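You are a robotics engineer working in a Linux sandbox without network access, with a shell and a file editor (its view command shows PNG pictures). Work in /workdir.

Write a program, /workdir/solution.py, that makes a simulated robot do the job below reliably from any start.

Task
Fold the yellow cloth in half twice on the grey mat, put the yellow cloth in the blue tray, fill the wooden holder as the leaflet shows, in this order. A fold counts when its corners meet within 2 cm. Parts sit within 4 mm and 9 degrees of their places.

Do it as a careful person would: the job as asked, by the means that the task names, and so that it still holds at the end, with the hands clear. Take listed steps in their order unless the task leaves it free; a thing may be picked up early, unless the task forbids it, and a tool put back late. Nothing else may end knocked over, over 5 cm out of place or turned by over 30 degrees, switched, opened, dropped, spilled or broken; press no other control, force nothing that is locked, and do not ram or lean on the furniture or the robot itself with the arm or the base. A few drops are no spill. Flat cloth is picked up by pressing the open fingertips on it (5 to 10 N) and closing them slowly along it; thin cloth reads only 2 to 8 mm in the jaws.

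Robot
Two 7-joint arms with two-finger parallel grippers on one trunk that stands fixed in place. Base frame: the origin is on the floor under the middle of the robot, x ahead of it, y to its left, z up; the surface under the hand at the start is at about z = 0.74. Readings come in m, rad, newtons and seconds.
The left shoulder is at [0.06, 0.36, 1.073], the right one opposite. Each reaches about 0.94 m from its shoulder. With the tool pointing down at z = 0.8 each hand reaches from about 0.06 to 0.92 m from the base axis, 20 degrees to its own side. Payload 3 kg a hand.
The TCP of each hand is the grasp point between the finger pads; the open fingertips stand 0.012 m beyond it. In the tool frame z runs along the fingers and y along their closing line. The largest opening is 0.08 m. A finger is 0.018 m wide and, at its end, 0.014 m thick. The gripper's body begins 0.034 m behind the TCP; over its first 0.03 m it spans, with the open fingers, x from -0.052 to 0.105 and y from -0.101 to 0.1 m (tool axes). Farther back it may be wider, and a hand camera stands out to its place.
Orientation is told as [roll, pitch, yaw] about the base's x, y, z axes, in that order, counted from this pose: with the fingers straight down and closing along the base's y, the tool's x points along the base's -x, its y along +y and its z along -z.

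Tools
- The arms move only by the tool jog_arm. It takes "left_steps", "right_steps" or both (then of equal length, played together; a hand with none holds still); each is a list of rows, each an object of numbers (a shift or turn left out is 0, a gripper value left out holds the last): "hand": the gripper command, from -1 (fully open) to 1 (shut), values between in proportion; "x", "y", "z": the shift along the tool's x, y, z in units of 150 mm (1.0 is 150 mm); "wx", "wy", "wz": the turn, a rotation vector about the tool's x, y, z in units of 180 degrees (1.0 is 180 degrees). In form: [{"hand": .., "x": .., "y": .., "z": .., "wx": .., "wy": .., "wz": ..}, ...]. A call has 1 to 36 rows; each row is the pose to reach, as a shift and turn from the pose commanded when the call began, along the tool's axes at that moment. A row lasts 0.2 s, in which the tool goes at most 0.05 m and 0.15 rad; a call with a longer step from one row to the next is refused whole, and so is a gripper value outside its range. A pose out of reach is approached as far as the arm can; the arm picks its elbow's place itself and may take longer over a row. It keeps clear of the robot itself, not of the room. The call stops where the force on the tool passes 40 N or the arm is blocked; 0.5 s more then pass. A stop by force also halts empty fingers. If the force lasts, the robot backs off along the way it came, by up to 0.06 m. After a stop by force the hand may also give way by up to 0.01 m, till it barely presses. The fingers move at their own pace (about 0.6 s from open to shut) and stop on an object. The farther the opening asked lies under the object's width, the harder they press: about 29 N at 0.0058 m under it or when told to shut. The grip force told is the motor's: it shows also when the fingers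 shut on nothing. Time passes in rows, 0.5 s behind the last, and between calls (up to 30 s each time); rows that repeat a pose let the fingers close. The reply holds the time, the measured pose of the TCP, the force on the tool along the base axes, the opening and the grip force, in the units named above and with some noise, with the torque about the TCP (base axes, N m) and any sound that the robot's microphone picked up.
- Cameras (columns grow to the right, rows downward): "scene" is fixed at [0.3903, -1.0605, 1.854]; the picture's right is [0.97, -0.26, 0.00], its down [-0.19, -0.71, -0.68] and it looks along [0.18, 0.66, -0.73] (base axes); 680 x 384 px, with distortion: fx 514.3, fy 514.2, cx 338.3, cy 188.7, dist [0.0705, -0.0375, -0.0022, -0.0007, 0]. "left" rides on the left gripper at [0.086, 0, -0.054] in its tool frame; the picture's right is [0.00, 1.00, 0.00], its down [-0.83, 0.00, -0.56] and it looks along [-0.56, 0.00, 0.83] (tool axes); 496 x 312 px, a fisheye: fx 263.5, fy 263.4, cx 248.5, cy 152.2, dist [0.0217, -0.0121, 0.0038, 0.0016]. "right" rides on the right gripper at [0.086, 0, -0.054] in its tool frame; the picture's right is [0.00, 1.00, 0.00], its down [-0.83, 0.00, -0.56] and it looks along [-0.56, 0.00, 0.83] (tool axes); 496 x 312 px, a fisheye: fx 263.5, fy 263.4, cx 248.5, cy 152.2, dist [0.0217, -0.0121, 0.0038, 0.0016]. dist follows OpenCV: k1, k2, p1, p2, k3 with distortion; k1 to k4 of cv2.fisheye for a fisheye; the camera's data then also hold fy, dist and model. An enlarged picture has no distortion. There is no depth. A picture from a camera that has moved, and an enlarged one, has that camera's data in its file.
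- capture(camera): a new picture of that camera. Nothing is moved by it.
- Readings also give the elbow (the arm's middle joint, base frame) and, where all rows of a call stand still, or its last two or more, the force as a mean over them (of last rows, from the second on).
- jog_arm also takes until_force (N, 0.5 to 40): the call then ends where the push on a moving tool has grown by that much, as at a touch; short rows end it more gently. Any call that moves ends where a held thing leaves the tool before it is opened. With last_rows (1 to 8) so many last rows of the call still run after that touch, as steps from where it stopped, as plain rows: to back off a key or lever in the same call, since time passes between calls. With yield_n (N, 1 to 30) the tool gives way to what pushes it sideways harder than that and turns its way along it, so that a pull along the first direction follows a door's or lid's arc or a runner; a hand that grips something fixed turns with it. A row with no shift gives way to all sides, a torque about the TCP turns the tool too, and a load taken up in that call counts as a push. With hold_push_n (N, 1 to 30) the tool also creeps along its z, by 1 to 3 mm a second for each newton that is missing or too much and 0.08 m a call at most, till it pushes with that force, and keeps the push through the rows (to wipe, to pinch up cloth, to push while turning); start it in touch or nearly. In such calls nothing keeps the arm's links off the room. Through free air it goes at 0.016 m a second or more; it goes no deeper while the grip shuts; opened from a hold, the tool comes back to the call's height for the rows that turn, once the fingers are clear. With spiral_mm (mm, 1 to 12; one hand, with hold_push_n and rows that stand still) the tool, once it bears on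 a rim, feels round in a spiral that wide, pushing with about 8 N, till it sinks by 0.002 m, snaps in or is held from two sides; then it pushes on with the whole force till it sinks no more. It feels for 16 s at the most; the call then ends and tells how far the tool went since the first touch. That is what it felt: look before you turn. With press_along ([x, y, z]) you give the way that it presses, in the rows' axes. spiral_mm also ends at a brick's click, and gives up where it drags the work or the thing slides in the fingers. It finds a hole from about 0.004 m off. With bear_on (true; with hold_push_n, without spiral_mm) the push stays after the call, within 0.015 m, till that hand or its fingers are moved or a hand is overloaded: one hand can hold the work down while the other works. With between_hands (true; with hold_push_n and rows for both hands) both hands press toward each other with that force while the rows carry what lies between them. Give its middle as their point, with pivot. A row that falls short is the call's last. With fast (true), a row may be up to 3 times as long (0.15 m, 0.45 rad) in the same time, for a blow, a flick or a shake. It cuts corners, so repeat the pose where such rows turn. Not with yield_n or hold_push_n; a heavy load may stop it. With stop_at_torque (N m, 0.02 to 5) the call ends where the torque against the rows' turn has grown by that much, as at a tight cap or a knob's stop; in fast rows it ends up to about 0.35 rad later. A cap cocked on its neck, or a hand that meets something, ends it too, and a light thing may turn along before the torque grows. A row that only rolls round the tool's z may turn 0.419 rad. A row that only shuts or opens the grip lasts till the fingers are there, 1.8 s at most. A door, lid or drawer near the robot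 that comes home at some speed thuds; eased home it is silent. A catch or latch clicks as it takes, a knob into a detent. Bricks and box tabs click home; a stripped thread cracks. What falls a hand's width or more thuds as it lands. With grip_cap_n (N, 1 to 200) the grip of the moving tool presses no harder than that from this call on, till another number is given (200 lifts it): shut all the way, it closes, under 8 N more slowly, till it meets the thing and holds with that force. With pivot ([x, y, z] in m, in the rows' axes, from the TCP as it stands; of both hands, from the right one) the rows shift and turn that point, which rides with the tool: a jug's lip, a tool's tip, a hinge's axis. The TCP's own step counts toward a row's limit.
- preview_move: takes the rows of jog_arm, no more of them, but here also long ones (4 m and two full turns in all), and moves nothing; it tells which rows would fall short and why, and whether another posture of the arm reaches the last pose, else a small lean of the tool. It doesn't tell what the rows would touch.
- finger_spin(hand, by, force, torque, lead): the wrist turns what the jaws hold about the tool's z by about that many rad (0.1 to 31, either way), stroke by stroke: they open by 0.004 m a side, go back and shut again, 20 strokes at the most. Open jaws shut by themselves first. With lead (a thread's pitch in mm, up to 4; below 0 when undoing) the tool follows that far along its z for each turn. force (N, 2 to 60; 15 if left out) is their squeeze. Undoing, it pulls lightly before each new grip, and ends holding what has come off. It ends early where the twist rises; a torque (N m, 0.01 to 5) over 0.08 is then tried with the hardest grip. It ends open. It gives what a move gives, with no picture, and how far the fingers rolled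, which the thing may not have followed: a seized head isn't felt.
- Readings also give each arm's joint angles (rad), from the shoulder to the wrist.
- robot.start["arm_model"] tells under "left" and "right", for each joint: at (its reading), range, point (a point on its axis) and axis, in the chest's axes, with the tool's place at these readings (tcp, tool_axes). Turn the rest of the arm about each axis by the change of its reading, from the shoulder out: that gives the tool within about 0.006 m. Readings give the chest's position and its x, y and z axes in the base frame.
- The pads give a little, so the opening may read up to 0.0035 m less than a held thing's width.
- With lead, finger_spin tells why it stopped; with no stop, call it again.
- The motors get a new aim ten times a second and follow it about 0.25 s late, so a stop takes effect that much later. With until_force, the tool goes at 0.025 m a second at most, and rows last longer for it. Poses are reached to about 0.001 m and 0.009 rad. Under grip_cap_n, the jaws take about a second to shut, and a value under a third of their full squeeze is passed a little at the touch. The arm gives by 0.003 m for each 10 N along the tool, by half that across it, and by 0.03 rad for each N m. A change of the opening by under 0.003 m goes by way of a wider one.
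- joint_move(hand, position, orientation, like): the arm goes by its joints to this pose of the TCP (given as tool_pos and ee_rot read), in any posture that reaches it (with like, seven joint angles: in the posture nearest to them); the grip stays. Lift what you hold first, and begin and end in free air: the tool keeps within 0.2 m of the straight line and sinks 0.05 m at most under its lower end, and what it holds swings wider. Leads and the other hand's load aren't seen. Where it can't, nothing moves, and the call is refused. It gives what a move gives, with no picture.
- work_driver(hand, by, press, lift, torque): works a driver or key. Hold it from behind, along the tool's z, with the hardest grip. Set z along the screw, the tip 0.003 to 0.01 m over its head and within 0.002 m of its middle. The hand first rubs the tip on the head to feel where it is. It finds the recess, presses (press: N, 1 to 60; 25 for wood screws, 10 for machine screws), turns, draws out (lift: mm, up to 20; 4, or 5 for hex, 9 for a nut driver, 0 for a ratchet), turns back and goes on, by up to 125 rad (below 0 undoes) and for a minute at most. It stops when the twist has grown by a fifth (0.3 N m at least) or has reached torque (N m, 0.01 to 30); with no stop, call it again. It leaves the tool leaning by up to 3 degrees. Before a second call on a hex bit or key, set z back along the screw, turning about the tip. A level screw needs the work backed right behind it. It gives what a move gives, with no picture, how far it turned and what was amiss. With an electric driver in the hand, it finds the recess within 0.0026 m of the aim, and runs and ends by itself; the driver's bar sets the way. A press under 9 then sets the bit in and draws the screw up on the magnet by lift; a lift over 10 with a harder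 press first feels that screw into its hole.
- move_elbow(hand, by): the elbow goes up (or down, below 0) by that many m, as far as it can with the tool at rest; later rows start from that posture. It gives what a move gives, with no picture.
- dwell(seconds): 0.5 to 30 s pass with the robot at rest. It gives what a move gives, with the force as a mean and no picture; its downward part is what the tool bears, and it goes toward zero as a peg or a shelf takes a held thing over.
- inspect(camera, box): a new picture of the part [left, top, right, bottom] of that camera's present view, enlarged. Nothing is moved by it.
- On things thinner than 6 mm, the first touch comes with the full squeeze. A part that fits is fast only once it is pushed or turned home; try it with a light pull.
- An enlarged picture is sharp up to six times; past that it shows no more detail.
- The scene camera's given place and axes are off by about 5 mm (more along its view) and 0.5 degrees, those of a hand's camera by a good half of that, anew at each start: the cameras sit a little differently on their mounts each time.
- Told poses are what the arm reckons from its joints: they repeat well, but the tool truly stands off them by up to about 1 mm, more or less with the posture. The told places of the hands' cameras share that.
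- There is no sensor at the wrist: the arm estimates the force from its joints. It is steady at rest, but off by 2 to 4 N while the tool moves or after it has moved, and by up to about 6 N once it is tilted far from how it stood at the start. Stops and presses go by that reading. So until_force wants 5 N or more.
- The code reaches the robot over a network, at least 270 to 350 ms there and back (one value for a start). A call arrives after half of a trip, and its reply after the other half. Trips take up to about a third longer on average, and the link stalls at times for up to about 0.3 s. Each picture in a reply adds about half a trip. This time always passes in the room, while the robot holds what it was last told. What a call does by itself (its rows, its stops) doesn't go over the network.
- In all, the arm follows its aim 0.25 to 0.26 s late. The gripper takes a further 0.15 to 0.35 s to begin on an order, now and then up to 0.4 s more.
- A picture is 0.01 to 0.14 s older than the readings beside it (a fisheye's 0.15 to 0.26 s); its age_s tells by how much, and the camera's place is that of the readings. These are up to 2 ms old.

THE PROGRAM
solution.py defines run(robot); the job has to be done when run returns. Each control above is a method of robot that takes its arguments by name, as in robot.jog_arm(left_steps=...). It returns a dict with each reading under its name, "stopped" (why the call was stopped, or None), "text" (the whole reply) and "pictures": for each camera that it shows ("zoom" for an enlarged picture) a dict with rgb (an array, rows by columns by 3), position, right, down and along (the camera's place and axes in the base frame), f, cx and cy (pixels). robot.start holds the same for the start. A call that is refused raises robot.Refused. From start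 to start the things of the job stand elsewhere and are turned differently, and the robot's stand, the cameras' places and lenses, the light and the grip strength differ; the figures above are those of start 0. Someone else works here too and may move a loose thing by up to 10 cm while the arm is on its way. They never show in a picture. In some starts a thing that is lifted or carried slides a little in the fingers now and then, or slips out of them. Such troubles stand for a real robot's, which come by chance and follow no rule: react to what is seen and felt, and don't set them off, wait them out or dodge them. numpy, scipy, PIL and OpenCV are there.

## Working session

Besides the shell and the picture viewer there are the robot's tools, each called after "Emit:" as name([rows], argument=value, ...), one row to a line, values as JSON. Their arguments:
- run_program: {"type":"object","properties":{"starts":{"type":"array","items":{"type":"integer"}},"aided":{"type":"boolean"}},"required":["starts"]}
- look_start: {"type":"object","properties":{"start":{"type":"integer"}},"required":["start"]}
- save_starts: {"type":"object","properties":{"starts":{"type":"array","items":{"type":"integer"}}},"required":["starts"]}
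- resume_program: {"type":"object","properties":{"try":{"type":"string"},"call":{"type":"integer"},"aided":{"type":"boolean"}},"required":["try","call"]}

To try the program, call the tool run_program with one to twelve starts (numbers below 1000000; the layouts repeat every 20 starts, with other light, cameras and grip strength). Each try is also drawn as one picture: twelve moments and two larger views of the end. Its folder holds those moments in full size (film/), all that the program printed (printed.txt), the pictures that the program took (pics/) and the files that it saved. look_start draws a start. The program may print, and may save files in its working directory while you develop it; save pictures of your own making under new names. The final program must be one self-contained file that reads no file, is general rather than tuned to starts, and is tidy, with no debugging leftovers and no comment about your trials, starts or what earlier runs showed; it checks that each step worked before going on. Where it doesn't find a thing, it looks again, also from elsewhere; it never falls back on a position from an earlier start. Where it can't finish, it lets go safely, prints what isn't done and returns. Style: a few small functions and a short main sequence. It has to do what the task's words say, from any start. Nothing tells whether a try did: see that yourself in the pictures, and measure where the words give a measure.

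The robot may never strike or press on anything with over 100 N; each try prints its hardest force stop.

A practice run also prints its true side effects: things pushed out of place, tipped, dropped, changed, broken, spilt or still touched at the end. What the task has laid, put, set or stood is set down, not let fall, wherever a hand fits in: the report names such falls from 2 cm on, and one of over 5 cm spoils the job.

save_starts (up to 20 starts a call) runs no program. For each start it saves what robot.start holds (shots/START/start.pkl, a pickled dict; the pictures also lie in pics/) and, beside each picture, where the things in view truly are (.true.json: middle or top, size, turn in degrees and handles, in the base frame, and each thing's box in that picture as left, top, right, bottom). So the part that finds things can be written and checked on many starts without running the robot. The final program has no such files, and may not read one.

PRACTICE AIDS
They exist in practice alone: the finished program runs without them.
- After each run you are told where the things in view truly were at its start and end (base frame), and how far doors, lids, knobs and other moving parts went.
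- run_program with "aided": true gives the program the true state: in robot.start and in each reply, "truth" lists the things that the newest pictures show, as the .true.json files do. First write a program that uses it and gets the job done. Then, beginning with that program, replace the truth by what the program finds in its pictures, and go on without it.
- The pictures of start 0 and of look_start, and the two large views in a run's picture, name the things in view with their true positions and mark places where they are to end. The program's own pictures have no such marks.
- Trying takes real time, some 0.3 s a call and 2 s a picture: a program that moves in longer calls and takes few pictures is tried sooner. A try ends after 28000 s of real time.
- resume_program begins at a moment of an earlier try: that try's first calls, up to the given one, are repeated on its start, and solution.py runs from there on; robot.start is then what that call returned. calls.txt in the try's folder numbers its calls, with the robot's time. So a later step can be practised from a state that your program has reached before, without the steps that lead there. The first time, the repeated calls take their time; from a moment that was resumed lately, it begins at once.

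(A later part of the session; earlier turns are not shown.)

```bash
cd /workdir && sed -n 98,215p src/e_cloth.py
```

```text
    limit = min(cell.lane - CLOTH / 2, cell.cloth[:, 1].min() + 0.01) - 0.135
    part = max(cell.parts, key=lambda part: placed(part.bulk, part.place)[:, 1].max())
    if placed(part.bulk, part.place)[:, 1].max() < limit:
        return True
    park(cell, "left")
    locate(cell, part, False)
    return make_room(cell, part, left_limit=limit - 0.02)


def shut_hands(cell):
    return [hand for hand in HANDS if cell.opening[hand] < 0.005]


def has_cloth(cell, least=0.0008):
    return all(cell.width(hand) > least for hand in shut_hands(cell))


def check_grip(cell):
    if not has_cloth(cell):
        raise Trouble("the cloth is not in the fingers")


def jaw_yaw(hand, inward):
    """The yaw at which the jaws close along a way."""
    return wrap(bearing(inward) - 90, -75 * SIDE[hand], 180)


def first_yellow(view, edge, inward):
    """Where the cloth begins, going inward, near where it is thought to."""
    spots = edge + grid(*[np.arange(-0.04, 0.04, 0.001)] * 2) @ way(bearing(inward) + vec(0, 90))
    yellow = [view.at("yellow", np.c_[spots + inward * a, np.full(len(spots), MAT + 0.002)]) for a in (0, 0.003, 0.006)]
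    spots = spots[np.min(yellow, 0) > 0.45]
    if len(spots) < 50 or (spots[0] - edge) @ inward < -0.038:
        raise Trouble("the cloth is not where it was")
    return spots[:8].mean(0)


def pinch(cell, spots, inward):
    """Presses the open fingertips on either side of each spot and shuts the outer one on the inner."""
    yaws = {hand: jaw_yaw(hand, inward) for hand in spots}
    poses = {hand: stretched(hand, vec(spot - 0.002 * inward, TOUCH, yaws[hand], 1.7 * inward + 7 * way(yaws[hand]), 0.044))
             for hand, spot in spots.items()}
    cell.must_move({hand: [moved(pose, up=0.05)] * 3 + [moved(pose, up=0.02)] for hand, pose in poses.items()}, 0.025)
    cell.move({hand: [moved(pose, up=-0.01)] for hand, pose in poses.items()}, 0.003, until_force=6)
    poses = {hand: moved(pose, z=cell.pose(hand)[2]) for hand, pose in poses.items()}
    cell.move({hand: [pose] * 3 + [moved(pose, 0.022 * inward, opening=0)] * 3 for hand, pose in poses.items()},
              0.0025, hold_push_n=7)
    if cell.now["stopped"]:
        raise Trouble("the pinch was stopped")
    cell.move({hand: [moved(cell.pose(hand), up=0.04)] for hand in spots}, 0.01)
    log(cell, "PINCH", [cell.width(hand) for hand in spots], cloth_truth(cell))  #dbg
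    if not has_cloth(cell):
        cell.move({hand: [moved(cell.pose(hand), up=-0.025)] for hand in spots}, 0.01)
        release(cell)
        raise Trouble("the pinch missed the cloth")


def release(cell):
    """Opens the jaws and lifts them off the cloth."""
    poses = {hand: moved(cell.pose(hand), up=0.003, opening=0.04) for hand in shut_hands(cell)}
    cell.move({hand: [pose] * 3 + [moved(pose, up=0.035)] for hand, pose in poses.items()}, 0.006)


def abreast(cell, span, x, z):
    """Paths that bring the shut hands, a span apart across the lane, to a distance from the table's edge and a height."""
    return {hand: [stretched(hand, vec(cell.front + x, cell.lane + SIDE[hand] * span / 2, z, -90 * SIDE[hand], 0, -5 * SIDE[hand], 0))]
            for hand in shut_hands(cell)}


def hold_out(cell, span, x, z):
    cell.move(abreast(cell, span, x, z), 0.025)
    check_grip(cell)


def pull_taut(cell, span, widest):
    """Lets the cloth hang and moves the hands apart, a little at a time, till it pulls on them. Gives their span."""
    hold_out(cell, span - 0.005, 0.14, 1.09)
    pulls = []
    for span in np.append(np.arange(span, widest - 0.002, 0.005), widest):
        hold_out(cell, span, 0.14, 1.09)
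        pulls.append(cell.now["right_ft_force"][1] - cell.now["left_ft_force"][1])
        log(cell, "pull", round(span, 3), np.round([cell.now[hand + "_ft_force"][1] for hand in HANDS], 1), [cell.width(hand) for hand in HANDS])  #dbg
        if pulls[-1] > min(pulls) + 7:
            return span - 0.005
    return span


def draw_onto_mat(cell, span):
    """Draws the hanging cloth over the table's edge till its hem lies on the mat."""
    hands, z = shut_hands(cell), 0.915
    hold_out(cell, span, -0.025, cell.pose(hands[0])[2])
    hold_out(cell, span, -0.01, z + 0.04)
    for _ in range(10):
        hold_out(cell, span, 0.19, z)
        cell.cloth = cloth_outline(cell, [cell.look(hand) for hand in hands])
        short = cell.front + 0.012 - cell.cloth[:, 0].min()
        log(cell, "drawn", short, cloth_truth(cell))  #dbg
        if short < 0:
            break
        z += 0.007 + 0.6 * short


def lay_out(cell):
    """Lets the held cloth hang, pulls it taut if both hands have it, and lays it out on the mat."""
    hands, span = shut_hands(cell), 0
    if len(hands) == 2:
        span = pull_taut(cell, np.clip(norm((cell.pose("left") - cell.pose("right"))[:2]) - 0.012, 0.125, 0.25), 0.268)
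    else:
        idle = HANDS[hands[0] == "left"]
        cell.go(idle, standby(cell, idle, cell.lane))
        hold_out(cell, span, 0.12, 1.16)
    log(cell, "span", span, cloth_truth(cell))  #dbg
    draw_onto_mat(cell, span)
    reach, points = min(cell.cloth[:, 0].min() + 0.275, cell.front + 0.305, 0.84), cell.obstacles()
    while reach > cell.front + 0.22 and min(clearance(moved(pose, opening=0.04), points) for (pose,) in
                                            abreast(cell, span, reach - cell.front, TOUCH + 0.015).values()) < 0.006:
        reach -= 0.01
    hold_out(cell, span, reach - cell.front, TOUCH + 0.018)
```

```bash
cd /workdir && cat src/c_cell.py
```

```text
# ---------------------------------------------------------------- the robot and its surroundings

class Cell:
    """The robot, its last readings and what is known of the things before it."""

    def __init__(self, robot):
        self.robot, self.now = robot, robot.dwell(seconds=0.5)
        self.opening = {hand: self.now[hand + "_width"] for hand in HANDS}
        self.mounts = {hand: self.measure_mount(hand) for hand in HANDS}
        self.parts = make_parts()
        self.holder = make_box("wooden holder", "wood", 0.11, 0.19, 360)
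        self.tray = make_box("blue tray", "blue", 0.213, 0.213, 90)
        self.leaflet = make_leaflet()
        self.things = self.parts + [self.holder, self.tray, self.leaflet]
        self.front = self.right_end = self.lane = None
        self.cloth, self.folds, self.history = np.zeros((0, 2)), 0, []

    def pose(self, hand):
        axes = Rotation.from_euler("xyz", self.now[hand + "_ee_rot"]).as_matrix() @ FINGERS_DOWN
        return hand_pose(hand, np.array(self.now[hand + "_tool_pos"]), axes, self.opening[hand])

    def width(self, hand):
        return self.now[hand + "_width"]

    def measure_mount(self, hand):
        picture, pose = self.robot.capture(camera=hand)["pictures"][hand], self.pose(hand)
        tool = tool_axes(pose)
        told = (picture["position"] - pose[:3]) @ tool, np.array([picture[k] for k in ("right", "down", "along")]) @ tool
        return [*told, np.zeros(3)]

    def look(self, hand):
        view = View(self.robot.capture(camera=hand)["pictures"][hand], self.width(hand), self.mounts[hand])
        keep(self, hand, view)  #dbg
        return view

    def move(self, paths, step=0.04, **options):
        """Takes one hand or both through their poses. Tells whether they got to the last one."""
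        tracks = rows_along({hand: [self.pose(hand), *path] for hand, path in paths.items()}, step)
        while len(next(iter(tracks.values()))):
            count = min(int(np.argmax(np.append(abs(track[:36, 3] - track[0, 3]) > 150, True))) for track in tracks.values())
            goal = {hand: track[count - 1] for hand, track in tracks.items()}
            self.now = self.robot.jog_arm(**{hand + "_steps": self.rows(hand, track[:count])
                                             for hand, track in tracks.items()}, **options)
            tracks = {hand: track[count:] for hand, track in tracks.items()}
            if self.now["stopped"]:
                if "as was asked" not in self.now["stopped"]: log(self, "STOP", self.now["stopped"])  #dbg
                return False
            if not options and not self.is_at(goal, 0.004):
                log(self, "LAG", [np.round(p - self.pose(h), 3)[:6].tolist() for h, p in goal.items()], [l for l in self.now["text"].split("\n") if "row" in l or "short" in l], goal, [self.now[h + "_joint angles"] for h in goal])  #dbg
                self.now = self.robot.dwell(seconds=0.5)
                if not self.is_at(goal, 0.012):
                    log(self, "SHORT", [np.round(p - self.pose(h), 3)[:6].tolist() for h, p in goal.items()])  #dbg
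                    return False
        return True

    def is_at(self, goal, slack):
        return all(norm((self.pose(hand) - pose)[:6] * vec(1, 1, 1, [0.002] * 3)) < slack for hand, pose in goal.items())

    def rows(self, hand, track):
        start, rows = self.pose(hand), []
        axes = tool_axes(start)
        for pose in track:
            turn = Rotation.from_matrix(axes.T @ tool_axes(pose)).as_rotvec() / np.pi
            values = vec((pose - start)[:3] @ axes / 0.15, turn, np.clip(1 - pose[6] / 0.04, -1, 1))
            rows.append(dict(zip(("x", "y", "z", "wx", "wy", "wz", "hand"), values.tolist())))
        self.opening[hand] = track[-1, 6]
        return rows

    def unwind(self, *hands):
        """Untwists an arm that is up in free air, if it has wound itself up."""
        for hand in hands:
            joints = self.now[hand + "_joint angles"]
            if abs(joints[2]) > 1.7 or abs(joints[4]) > 1.8:
                log(self, "UNWIND", hand, joints)  #dbg
                self.now = self.robot.joint_move(hand=hand, position=self.now[hand + "_tool_pos"], orientation=self.now[hand + "_ee_rot"],
                                                 like=[0, 0, 0, joints[3], 0, abs(joints[5]), joints[4] + joints[6]])
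                log(self, "UNWOUND", self.now[hand + "_joint angles"])  #dbg

    def must_move(self, paths, step=0.04):
        if not self.move(paths, step):
            raise Trouble("a hand did not get to where it was sent")

    def obstacles(self, *but):
        return np.vstack([placed(thing.bulk, thing.place) for thing in self.things
                          if thing.place is not None and thing not in but] + [np.zeros((1, 3))])

    def route(self, hand, goal, height, load=None):
        """Up, across and down to a pose, at the first height from the given one on at which the way is free."""
        start, points = self.pose(hand), self.obstacles(load and load[0])
        if load:
            points = np.vstack([points, np.c_[self.cloth, np.full(len(self.cloth), MAT + 0.05)]])
        for z in np.append(np.arange(max(height, goal[2]), 1.08, 0.02), max(1.08, goal[2])):
            ends = [stretched(hand, moved(start, z=max(z, start[2]))), moved(goal, z=z)]
            if all(clearance(pose, points, load and load[1]) > 0.01 for pose in np.linspace(*ends, 16)[1:]):
                break
        return ends + [goal]

    def go(self, hand, goal, height=MAT + 0.14, load=None):
        self.must_move({hand: self.route(hand, goal, height, load)})


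def rows_along(paths, step):
    """Cuts paths of equal length into rows that the arms can do, all hands in time with each other."""
    tracks = {hand: [] for hand in paths}
    for leg in range(1, len(next(iter(paths.values())))):
        changes = [path[leg] - path[leg - 1] for path in paths.values()]
        count = max(max(norm(c[:3]) / step, norm(c[3:6]) / 7, abs(c[6]) / max(2 * step, 0.005)) for c in changes)
        for hand, path in paths.items():
            tracks[hand].extend(np.linspace(path[leg - 1], path[leg], int(np.ceil(count - 0.01).clip(1)) + 1)[1:])
    return {hand: np.array(track) for hand, track in tracks.items()}


def clearance(pose, points, load=None):
    """The least distance from the gripper, and from what it carries (points in tool axes), to the given points."""
    half = pose[6] / 2
    boxes = [((-0.010, half, -0.010), (0.010, half + 0.015, TIPS)), ((-0.012, half, -0.034), (0.012, half + 0.027, -0.010)),
             ((-0.034, 0, -0.2), (0.034, 0.101, -0.034)), ((-0.052, 0, -0.2), (0.105, 0.05, -0.034))]
    if load is not None:
        boxes.append((load.min(0), load.max(0)))
    local = (points[norm(points[:, :2] - pose[:2]) < 0.25] - pose[:3]) @ tool_axes(pose)
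    local[:, 1] = abs(local[:, 1])
    return min(norm(local - local.clip(low, high)).min(initial=0.1) for low, high in boxes)


def lowest_point(pose):
    """The height of the lowest corner of the gripper's body."""
    return pose[2] + (grid([-0.052, 0.105], [-0.1, 0.1], [-0.034]) @ tool_axes(pose)[2]).min()


def stretched(hand, pose, least=0.0):
    """The pose, with as much lean away from the shoulder, or toward it, as the arm needs to get there."""
    outward = unit(pose[:2] - shoulder(hand)[:2]) * np.sign(arm_length(hand, pose) - 0.5)
    trials = [pose + vec(0, 0, 0, 0, outward * lean, 0) for lean in range(0, 23, 2)]
    least = 0.33 if pose[2] > 0.9 else least
    return next((trial for trial in trials if least < arm_length(hand, trial) < 0.706), trials[-1])


def travel(cell, goals, height):
    """Takes hands to poses in free air and untwists the arms, also on the way if need be. Tells whether they got there."""
    for _ in range(2):
        arrived = cell.move({hand: cell.route(hand, stretched(hand, goal), height) for hand, goal in goals.items()})
        cell.unwind(*goals)
        if arrived:
            break
    return arrived


def park(cell, *hands):
    if not travel(cell, {hand: vec(0.42, 0.48 * SIDE[hand], 1.05, 0, 0, 0, 0.08) for hand in hands}, 1.05):
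        raise Trouble("a hand did not get out of the way")


def high_views(cell, x, left_y, right_y):
    """A picture of the mat by each hand, from high up."""
    travel(cell, {hand: vec(x, y, 1.1, 0, -15, 0, 0.08) for hand, y in zip(HANDS, (left_y, right_y))}, 1.1)
    return [cell.look(hand) for hand in HANDS]


def survey_views(cell, shift=0.0):
    x = min(cell.front + 0.18, 0.67) + shift / 2
    return high_views(cell, x, 0.4 + shift, -0.1 + shift) + high_views(cell, x, 0.12 + shift, -0.42 + shift)


def mat_edge(views, axis, span, other):
    """Where along x (axis 0) or y (axis 1) the picture steps from dark up to the grey of the mat."""
    marks = np.arange(*span, 0.002)
    points = grid(marks, np.linspace(*other, 60), [MAT])[:, [axis, 1 - axis, 2]].reshape(len(marks), 60, 3)
    total = weight = 0
    for view in views:
        light, clear = view.at("light", points), view.at("clear", points)
        shown = clear[4:] * clear[:-4]
        total += (shown * np.tanh(3 * (light[4:] - light[:-4])) * view.at("grey", points[4:])).sum(1)
        weight += shown.sum(1)
    steps = total / (weight + 10)
    return marks[np.flatnonzero(steps > 0.7 * steps.max()).max() + 1]


def find(cell, thing, views, middle=None, span=(0.13, 0.13), least=0.28):
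    """Looks for a thing around its last place, standing or lying, and notes where it is."""
    middle = thing.place[:2] if middle is None else middle
    place, mark = search(views, thing, middle, span)
    if thing in cell.parts and mark < (0.65 if thing.period else 0.4):
        for spin in (0, 90) if thing.period else [0]:
            lying, lying_mark = search(views, thing, middle, span, 90, spin)
            if lying_mark - 0.08 > mark:
                place, mark = lying, lying_mark - 0.08
    seen(cell, thing, place, mark)  #dbg
    if mark >= least:
        thing.place = place
    return mark >= least


def survey(cell):
    """Measures the cameras' offsets, the mat's edges and where everything stands."""
    views = high_views(cell, 0.52, 0.3, -0.1)
    for hand, view in zip(HANDS, views):
        cell.mounts[hand][2] = mount_offset(view)
        view.eye += view.tool @ cell.mounts[hand][2]
    cell.front = mat_edge(views, 0, (0.3, 0.72), (-0.3, 0.55))
    views = survey_views(cell)
    cell.right_end = mat_edge(views, 1, (-0.8, -0.3), (cell.front + 0.02, cell.front + 0.25))
    log(cell, "edges", cell.front, cell.right_end, [cell.mounts[hand][2] for hand in HANDS])  #dbg
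    find_all(cell, cell.things, views)
    cell.cloth = cloth_outline(cell, views)
    return True


def find_all(cell, things, views=None):
    """Searches the whole mat for these things, and again from elsewhere for those that don't show."""
    regions = {cell.tray: ((0.27, 0.35), (0.3, 0.35)), cell.leaflet: ((0.5, -0.25), (0.16, 0.3))}
    for shift in (0.0, 0.07, -0.07):
        views = views if views and not shift else survey_views(cell, shift)
        missing = []
        for thing in things:
            middle, span = regions.get(thing, ((0.22, -0.2), (0.22, 0.45)))
            if not find(cell, thing, views, vec(middle) + (cell.front, 0), span):
                missing.append(thing)
        if not missing:
            return
        things = missing
    raise Trouble(f"the {things[0].name} is nowhere to be seen")


def notice_changes(cell, view, *but):
    """Follows loose things that should show in a picture at their places and don't."""
    for thing in cell.parts + [cell.holder, cell.tray]:
        if thing not in but and not thing.seated and view.at("clear", placed(thing.bulk, thing.place)).mean() > 0.7:
            if likeness([view], thing, thing.place[None], 0.006)[0] < 0.25:
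                find(cell, thing, [view], least=0.45)


def look_at(cell, hand, spot, yaw, z=MAT + 0.145):
    """A picture of a spot from close above, from about the side that the yaw gives."""
    points = cell.obstacles()
    trials = [(abs(turn) + 400 * back + 600 * up, wrap(yaw + turn, easy_yaw(hand, spot)), back, up)
              for turn in range(-180, 180, 20) for back in (0, 0.04, 0.08, 0.14) for up in (0, 0.05, 0.15)]
    for _, yaw, back, up in sorted(trials):
        pose = stretched(hand, vec(spot - 0.01 * way(yaw) - back * unit(spot - shoulder(hand)[:2]), z + up, yaw, 0, 0, 0.08))
        if within_reach(hand, pose) and clearance(pose, points) > 0.02:
            cell.go(hand, pose)
            return cell.look(hand)
    raise Trouble("there is no place to look from")
```

```bash
cd /workdir && cat t32.py tv.py sm.py rel2.py lg.sh; ls runs | tail -30; python3 sm.py 046
```

```text
"""first spread: heap with true corners and pinch spots | result"""
from lv import *
import re
class K: pass
cell=K(); cell.parts=make_parts(); cell.parts[0].place=vec(.5,-.9,.8,0,0,0)
def C(l):
    m=re.search(r'\| (.*?) top',l); return np.array([[int(x) for x in p.split(',')] for p in m[1].split()],float)
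ims=[];lab=[]; N=200
for d in sys.argv[1:]:
    d=d.replace('/','_start'); L=open(f'runs/{d}/log.txt').readlines(); vi=lambda l:int(l.split(']')[0].split('v')[1])
    e=[l for l in L if 'edge felt' in l][0].split(); cell.front=(float(e[-2])+float(e[-1]))
    j=min(i for i,l in enumerate(L) if '] PINCH' in l); a=vi(L[j]); sp=[l for l in L if '] span' in l][0]; nx=[l for l in L[j:] if 'LOOK' in l][0]
    v,vl,vr,v2=load(d,[a-2,a-1,a,vi(nx)]).values(); cell.cloth=cloth_outline(cell,[v]); ends,ways=loose_ends(cell)
    spots=[first_yellow(w,ends[h],ways[h])+.019*ways[h] for h,w in zip(HANDS,(vl,vr))]
    c=C(sp); span=float(sp.split()[3])*1e3; w=list(load(d,[a+1,a+2]).values()); lane=(w[0].tcp[1]+w[1].tcp[1])*500
    print(d[-4:],'span %.0f'%span,'L',c[3,1]-lane-span/2//1,c[3,2],'R',lane-span/2//1-c[2,1],c[2,2],'bottom w',c[0,1]-c[1,1],re.search(r'open \S+',nx)[0])
    for w,h in ((v,.14),(v2,.19)):
        t=w.T['yellow cloth']; m=vec(t['centre'])-(.02*(w is v),0,0); s=np.linspace(h,-h,N); P=w.pixels(grid(m[0]+s,m[1]+s,[MAT+.002]).reshape(N,N,3)).astype(np.float32); im=cv2.remap(bgr(w),P,None,1)
        im=np.uint8(((im/np.percentile(im,99))**1.8*240).clip(0,255)); px=lambda p:(int((m[1]+h-p[1])*N/2/h),int((m[0]+h-p[0])*N/2/h))
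        for p in t['own_corners']: cv2.circle(im,px(p),2,(255,0,255),-1)
        if w is v:
            for p in spots: cv2.circle(im,px(p),3,(255,0,0),1)
        ims.append(im); lab.append(d[-4:] if w is v else '')
cv2.imwrite('v/a.png',mont(ims,8,1,lab))
"""tv.py cols half run/start:idx,... : rectified top views with the true corners numbered"""
from lv import *
ims=[];lab=[]; h=float(sys.argv[2]); N=int(1600/max(6,int(sys.argv[1])))
for a in sys.argv[3:]:
    run,idx=a.split(':'); run=run.replace('/','_start')
    for i,v in load(run,[int(k) for k in idx.split(',')]).items():
        t=v.T.get('yellow cloth'); m=np.array(t['centre']); s=np.linspace(h,-h,N)
        P=v.pixels(grid(m[0]+s,m[1]+s,[MAT+.002]).reshape(N,N,3)).astype(np.float32); im=cv2.remap(bgr(v),P,None,1); im=np.uint8(((im/np.percentile(im,99))**1.8*240).clip(0,255))
        for k,p in enumerate(v.pixels(np.array(t['own_corners']))):
            r,c=np.unravel_index(norm(P-p).argmin(),(N,N)); cv2.circle(im,(int(c),int(r)),2,(255,0,255),-1); cv2.putText(im,str(k),(int(c)+3,int(r)),0,.4,(255,0,255))
        ims.append(im); lab.append(f'{run[-4:]} v{i}')
cv2.imwrite('v/a.png',mont(ims,int(sys.argv[1]),1,lab))
"""sm.py run [starts] : one line per stage with the corners relative to the bottom right one"""
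import sys,glob,re
import numpy as np
for d in sorted(glob.glob(f'runs/{sys.argv[1]}_*')):
    if sys.argv[2:] and d.split('start')[1] not in sys.argv[2:]: continue
    out=[]
    for l in open(d+'/log.txt'):
        w=l.split('] ',1)[-1].split()
        if not w: continue
        m=re.search(r'open ([\d.]+) d (\d+) (\d+) (\d+)',l)
        if w[0]=='VAR': out.append(' '.join(re.findall(r': (-?[\d.]+)',l)))
        elif w[0] in('STOP','SHORT','UNWIND'): out.append(w[0]+'@'+l[1:].split()[0])
        elif w[0]=='TROUBLE': out.append('!'+'_'.join(w[2:7]))
        elif w[0]=='STEP': out.append({'spread':'SP','gather':'GA','fold':'F','turn_strip':'TU','fold_once':'F1','fold_again':'F2','stow':'ST'}[w[1]])
        elif w[0]=='SCOOP': out.append('w'+'/'.join(str(round(float(x)*1e3,1)) for x in re.search(r'SCOOP \[(.*?)\]',l)[1].split(',')))
        elif w[0]=='LOOK' and m:
            t=f'v{re.search(r" v(-?[0-9]+)",l)[1]}:'+(f'({m[2]},{m[3]},{m[4]})' if int(m[2])<45 else f'o{m[1]}')
            if out and t.split(':')[1]==out[-1].split(':')[-1] and out[-1][0]=='v': out.pop()
            out.append(t)
    print(d.split('start')[1],' '.join(out))
"""rel2.py run : per start, offsets top-minus-bottom corner after each fold (x,y,z in mm, in the frame of the laying)"""
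import sys,glob,re
import numpy as np
def C(l):
    m=re.search(r'\| (.*?) top (\d+) open ([\d.]+) d (\d+) (\d+) (\d+)',l)
    return np.array([[int(x) for x in p.split(',')] for p in m[1].split()]),int(m[6])
f=lambda p:'%3d,%3d,%2d' % tuple(np.round(p))
A={}
for d in sorted(glob.glob(f'runs/{sys.argv[1]}_*')):
    L=[l for l in open(d+'/log.txt') if '| ' in l]; k=[i for i,l in enumerate(L) if '] laid' in l][-3:]
    if len(k)<3: continue
    try:
      for n,i in enumerate(k):
        c,_=C(L[i]); o=np.argsort(c[:,2]); op,e=C(L[i+1])[0],C(L[i+2])
        if n==0:
            b=sorted(o[:2],key=lambda j:-c[j,1]); t=sorted(o[2:],key=lambda j:-c[j,1]); s=' | '.join(' > '.join(f(x[t[j]]-x[b[j]]) for x in (c,op,e[0])) for j in (0,1))
        if n==1: order=o; s=' | '.join(' '.join(f(x[j]-x[o[0]]) for j in o[1:]) for x in (c,op,e[0]))+f' ={e[1]}'
        if n==2:
            h=np.array(re.search(r'laid \[(.*?)\]',L[i])[1].split(),float); T=[l for l in open(d+'/log.txt') if 'seen blue tray' in l][-1]; t=np.array(re.search(r'tray \[(.*?)\]',T)[1].split(),float)[:2]
            a=np.arctan2(*(t-h)[::-1])+np.pi/4; R=np.array([[np.cos(a),np.sin(a),0],[-np.sin(a),np.cos(a),0],[0,0,1]])
            s=' | '.join(' '.join(f(R@(x[j]-x[order[0]])) for j in order[1:]) for x in (c,op,e[0]))+f' ={e[1]}'
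        A.setdefault(n,[]).append(d[-4:]+' '+s)
    except Exception as x: print(d,x)
for n in A:
    if not sys.argv[2:] or str(n) in sys.argv[2]: print(['fold1 L | R: laid>opened>end','fold2 laid|opened|end','stow laid|opened|end'][n]); print('\n'.join(A[n]))
#!/bin/bash
# lg.sh run starts... : cloth part of the log
r=$1; shift
for s in "$@"; do echo "== $s"; grep -v "seen\|label\|plan \|gripped\|in hand\|set down\|edges\|over rim\|lowered\|SEATED" runs/${r}_start$s/log.txt | sed 's/np.int64//g;s/np.float64//g' | sed -E 's/([0-9]\.[0-9]{4})[0-9]+/\1/g' | cut -c1-${W:-170}; done
042_start2217
042_start2218
042_start2219
042_start2230
043_start2240
043_start2241
043_start2242
043_start2243
043_start2245
043_start2246
043_start2247
043_start2248
043_start2249
043_start2251
043_start2252
043_start2253
044_start2248
045_start2248
046_start2260
046_start2261
046_start2262
046_start2266
046_start2267
046_start2268
046_start2270
046_start2271
046_start2272
046_start2274
046_start2278
046_start2279
2260 0 12 v12:o0.27 SP v17:o0.5 SP v24:o0.93 F1 w1.6/1.6 v40:(6,7,292) TU v42:(6,7,289) F2 w2.8/2.4 UNWIND@373 v56:(3,5,8) ST w4.0 v63:(2,5,8)
2261 0 12 v12:o0.33 SP v21:o0.69 F1 w1.6/1.6 v35:(7,8,292) TU v37:(8,10,294) F2 w2.3/2.3 v51:(6,7,18) ST w3.9 v58:(4,8,18)
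2262 0 12 STOP@41 !cleaner_bottle_slipped v14:o0.34 SP v19:o0.6 SP v24:o0.71 SP v29:o0.69 F1 w1.8/0.8 !fingers_did_not_get_all v37:o0.67 SP v42:o0.78 F1 w1.5/1.8 v56:(12,21,302) TU v58:(13,17,300) F2 w2.1/2.5 !cloth's_hem_does_not_lie SHORT@549 v76:o0.48 SP v83:o0.54 SP !pinch_missed_the_cloth v86:o0.5 SP SHORT@712 v91:o0.63
2266 1 12 v18:o0.31 SP v23:o0.84 SP STOP@224 !pinch_was_stopped v26:o0.8 SP v31:o0.78 F1 w1.7/1.7 v45:(5,10,297) TU v47:(4,5,294) F2 w2.2/2.2 UNWIND@449 v61:(4,6,12) ST w4.1 v68:(2,8,18)
2267 1 12 STOP@40 !cleaner_bottle_slipped v12:o0.29 SP v17:o0.84 STOP@192 !deburring_stone_slipped v20:o0.84 F1 w1.8/1.8 v36:(9,10,289) TU v38:(6,10,292) F2 w3.0/2.5 v50:(2,8,15) ST w4.5 v57:(4,8,17)
2268 0 12 v12:o0.32 SP v21:o0.84 SP v30:o0.86 F1 w2.5/1.9 v46:(6,25,296) TU v48:(3,26,294) F2 w2.9/2.3 v62:(3,5,7) ST w4.2 v69:(3,5,7)
2270 1 12 v9:o0.31 SP v14:o0.93 F1 w1.8/1.8 v28:(15,16,293) TU UNWIND@221 v30:(16,17,298) F2 w2.4/2.4 UNWIND@291 v42:(4,6,19) ST w4.2 v49:(4,5,17)
2271 0 12 v9:o0.33 SP v14:o0.88 F1 w1.5/2.0 v30:(9,10,293) TU v32:(9,11,294) F2 w3.0/2.5 v46:(5,7,19) ST w4.3 v53:(7,8,19)
2272 0 12 v15:o0.27 SP v20:o0.76 SP v25:o0.75 SP v30:o0.77 SP v35:o0.76 GA v38:o0.4 SP v47:o0.85 F1 w1.3/1.7 v61:(7,12,298) TU v63:(7,11,293) F2 w2.6/2.3 v77:(8,14,27) ST w4.0 v84:(7,14,28)
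2274 1 12 v9:o0.29 SP v18:o0.85 F1 w1.8/2.0 v34:(8,11,293) TU v36:(9,11,293) F2 w2.4/2.4 v48:(1,2,14) ST w4.2 v55:(3,4,15)
2278 1 12 v18:o0.3 SP v23:o0.78 SP v28:o0.85 F1 w0.6/1.8 !fingers_did_not_get_all v36:o0.81 SP v41:o0.75 F1 w1.8/2.6 v57:(4,22,294) TU v59:(5,14,294) F2 w2.1/2.4 v73:(6,10,17) ST w4.0 v80:(5,7,13)
2279 1 12 v13:o0.31 SP !pinch_missed_the_cloth v16:o0.31 SP v21:o0.54 SP !pinch_missed_the_cloth v24:o0.52 SP v29:o0.56 GA v33:o0.4 SP v40:o0.73 SP v45:o0.76 F1 !cloth's_hem_does_not_lie v48:o0.76 SP v53:o0.96 F1 w8.1/2.1 v67:(7,9,295) TU v69:(7,8,293) F2 w2.3/2.3
```

```bash
cd /workdir && python3 t32.py 046/2260 046/2261 046/2262 046/2266 046/2267 046/2268 046/2270 046/2271 046/2272 046/2274 046/2278 043/2240 043/2241 043/2242 043/2243 043/2245 043/2246 043/2247 043/2248 043/2249 043/2251 043/2252 043/2253
```

```text
2260 span 135 L 28.651321010999993 286.0 R 26.348678989000007 342.0 bottom w 107.0 open 0.5
2261 span 229 L 14.768727947000002 351.0 R 23.231272052999998 337.0 bottom w 219.0 open 0.69
2262 span 207 L 17.667815102500043 343.0 R -1.6678151025000432 326.0 bottom w 194.0 open 0.6
2266 span 234 L 19.39542219200004 344.0 R 22.60457780799996 337.0 bottom w 187.0 open 0.84
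2267 span 235 L 17.499699080000028 343.0 R 14.500300919999972 342.0 bottom w 231.0 open 0.84
2268 span 236 L 18.716236321999986 343.0 R 32.283763678000014 358.0 bottom w 236.0 open 0.84
2270 span 234 L 18.310091026500004 340.0 R 20.689908973499996 344.0 bottom w 233.0 open 0.93
2271 span 255 L 18.162970188000003 344.0 R 19.837029811999997 350.0 bottom w 257.0 open 0.88
2272 span 233 L 18.272605960500044 349.0 R 31.72739403949997 353.0 bottom w 254.0 open 0.76
2274 span 263 L 16.135792796999993 343.0 R 18.864207203000007 337.0 bottom w 239.0 open 0.85
2278 span 263 L 10.061442301499966 356.0 R 17.938557698500034 340.0 bottom w 252.0 open 0.78
2240 span 135 L 35.59181005350004 289.0 R 26.40818994649996 341.0 bottom w 166.0 open 0.58
2241 span 225 L 22.525519760000037 328.0 R 23.474480239999963 333.0 bottom w 219.0 open 0.74
2242 span 210 L 16.627707079500027 340.0 R 2.372292920499973 321.0 bottom w 263.0 open 0.84
2243 span 259 L 17.697487664999983 343.0 R 15.302512335000031 345.0 bottom w 271.0 open 0.88
2245 span 234 L 17.309756558999965 346.0 R 26.690243441000035 338.0 bottom w 263.0 open 0.96
2246 span 263 L 19.305349233000015 345.0 R 23.694650766999985 346.0 bottom w 220.0 open 0.78
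2247 span 235 L 15.701524983000013 342.0 R 21.298475016999987 343.0 bottom w 228.0 open 0.77
2248 span 230 L 16.68267833300004 344.0 R 34.31732166699996 345.0 bottom w 190.0 open 0.75
2249 span 263 L 18.085495076500024 343.0 R 20.914504923499976 337.0 bottom w 235.0 open 0.78
2251 span 253 L 17.643217626000023 338.0 R 25.35678237399999 338.0 bottom w 221.0 open 0.71
2252 span 237 L 15.506347910000017 351.0 R 33.49365208999997 353.0 bottom w 236.0 open 0.76
2253 span 256 L 16.858426112000018 345.0 R 22.141573887999982 340.0 bottom w 206.0 open 0.86
```

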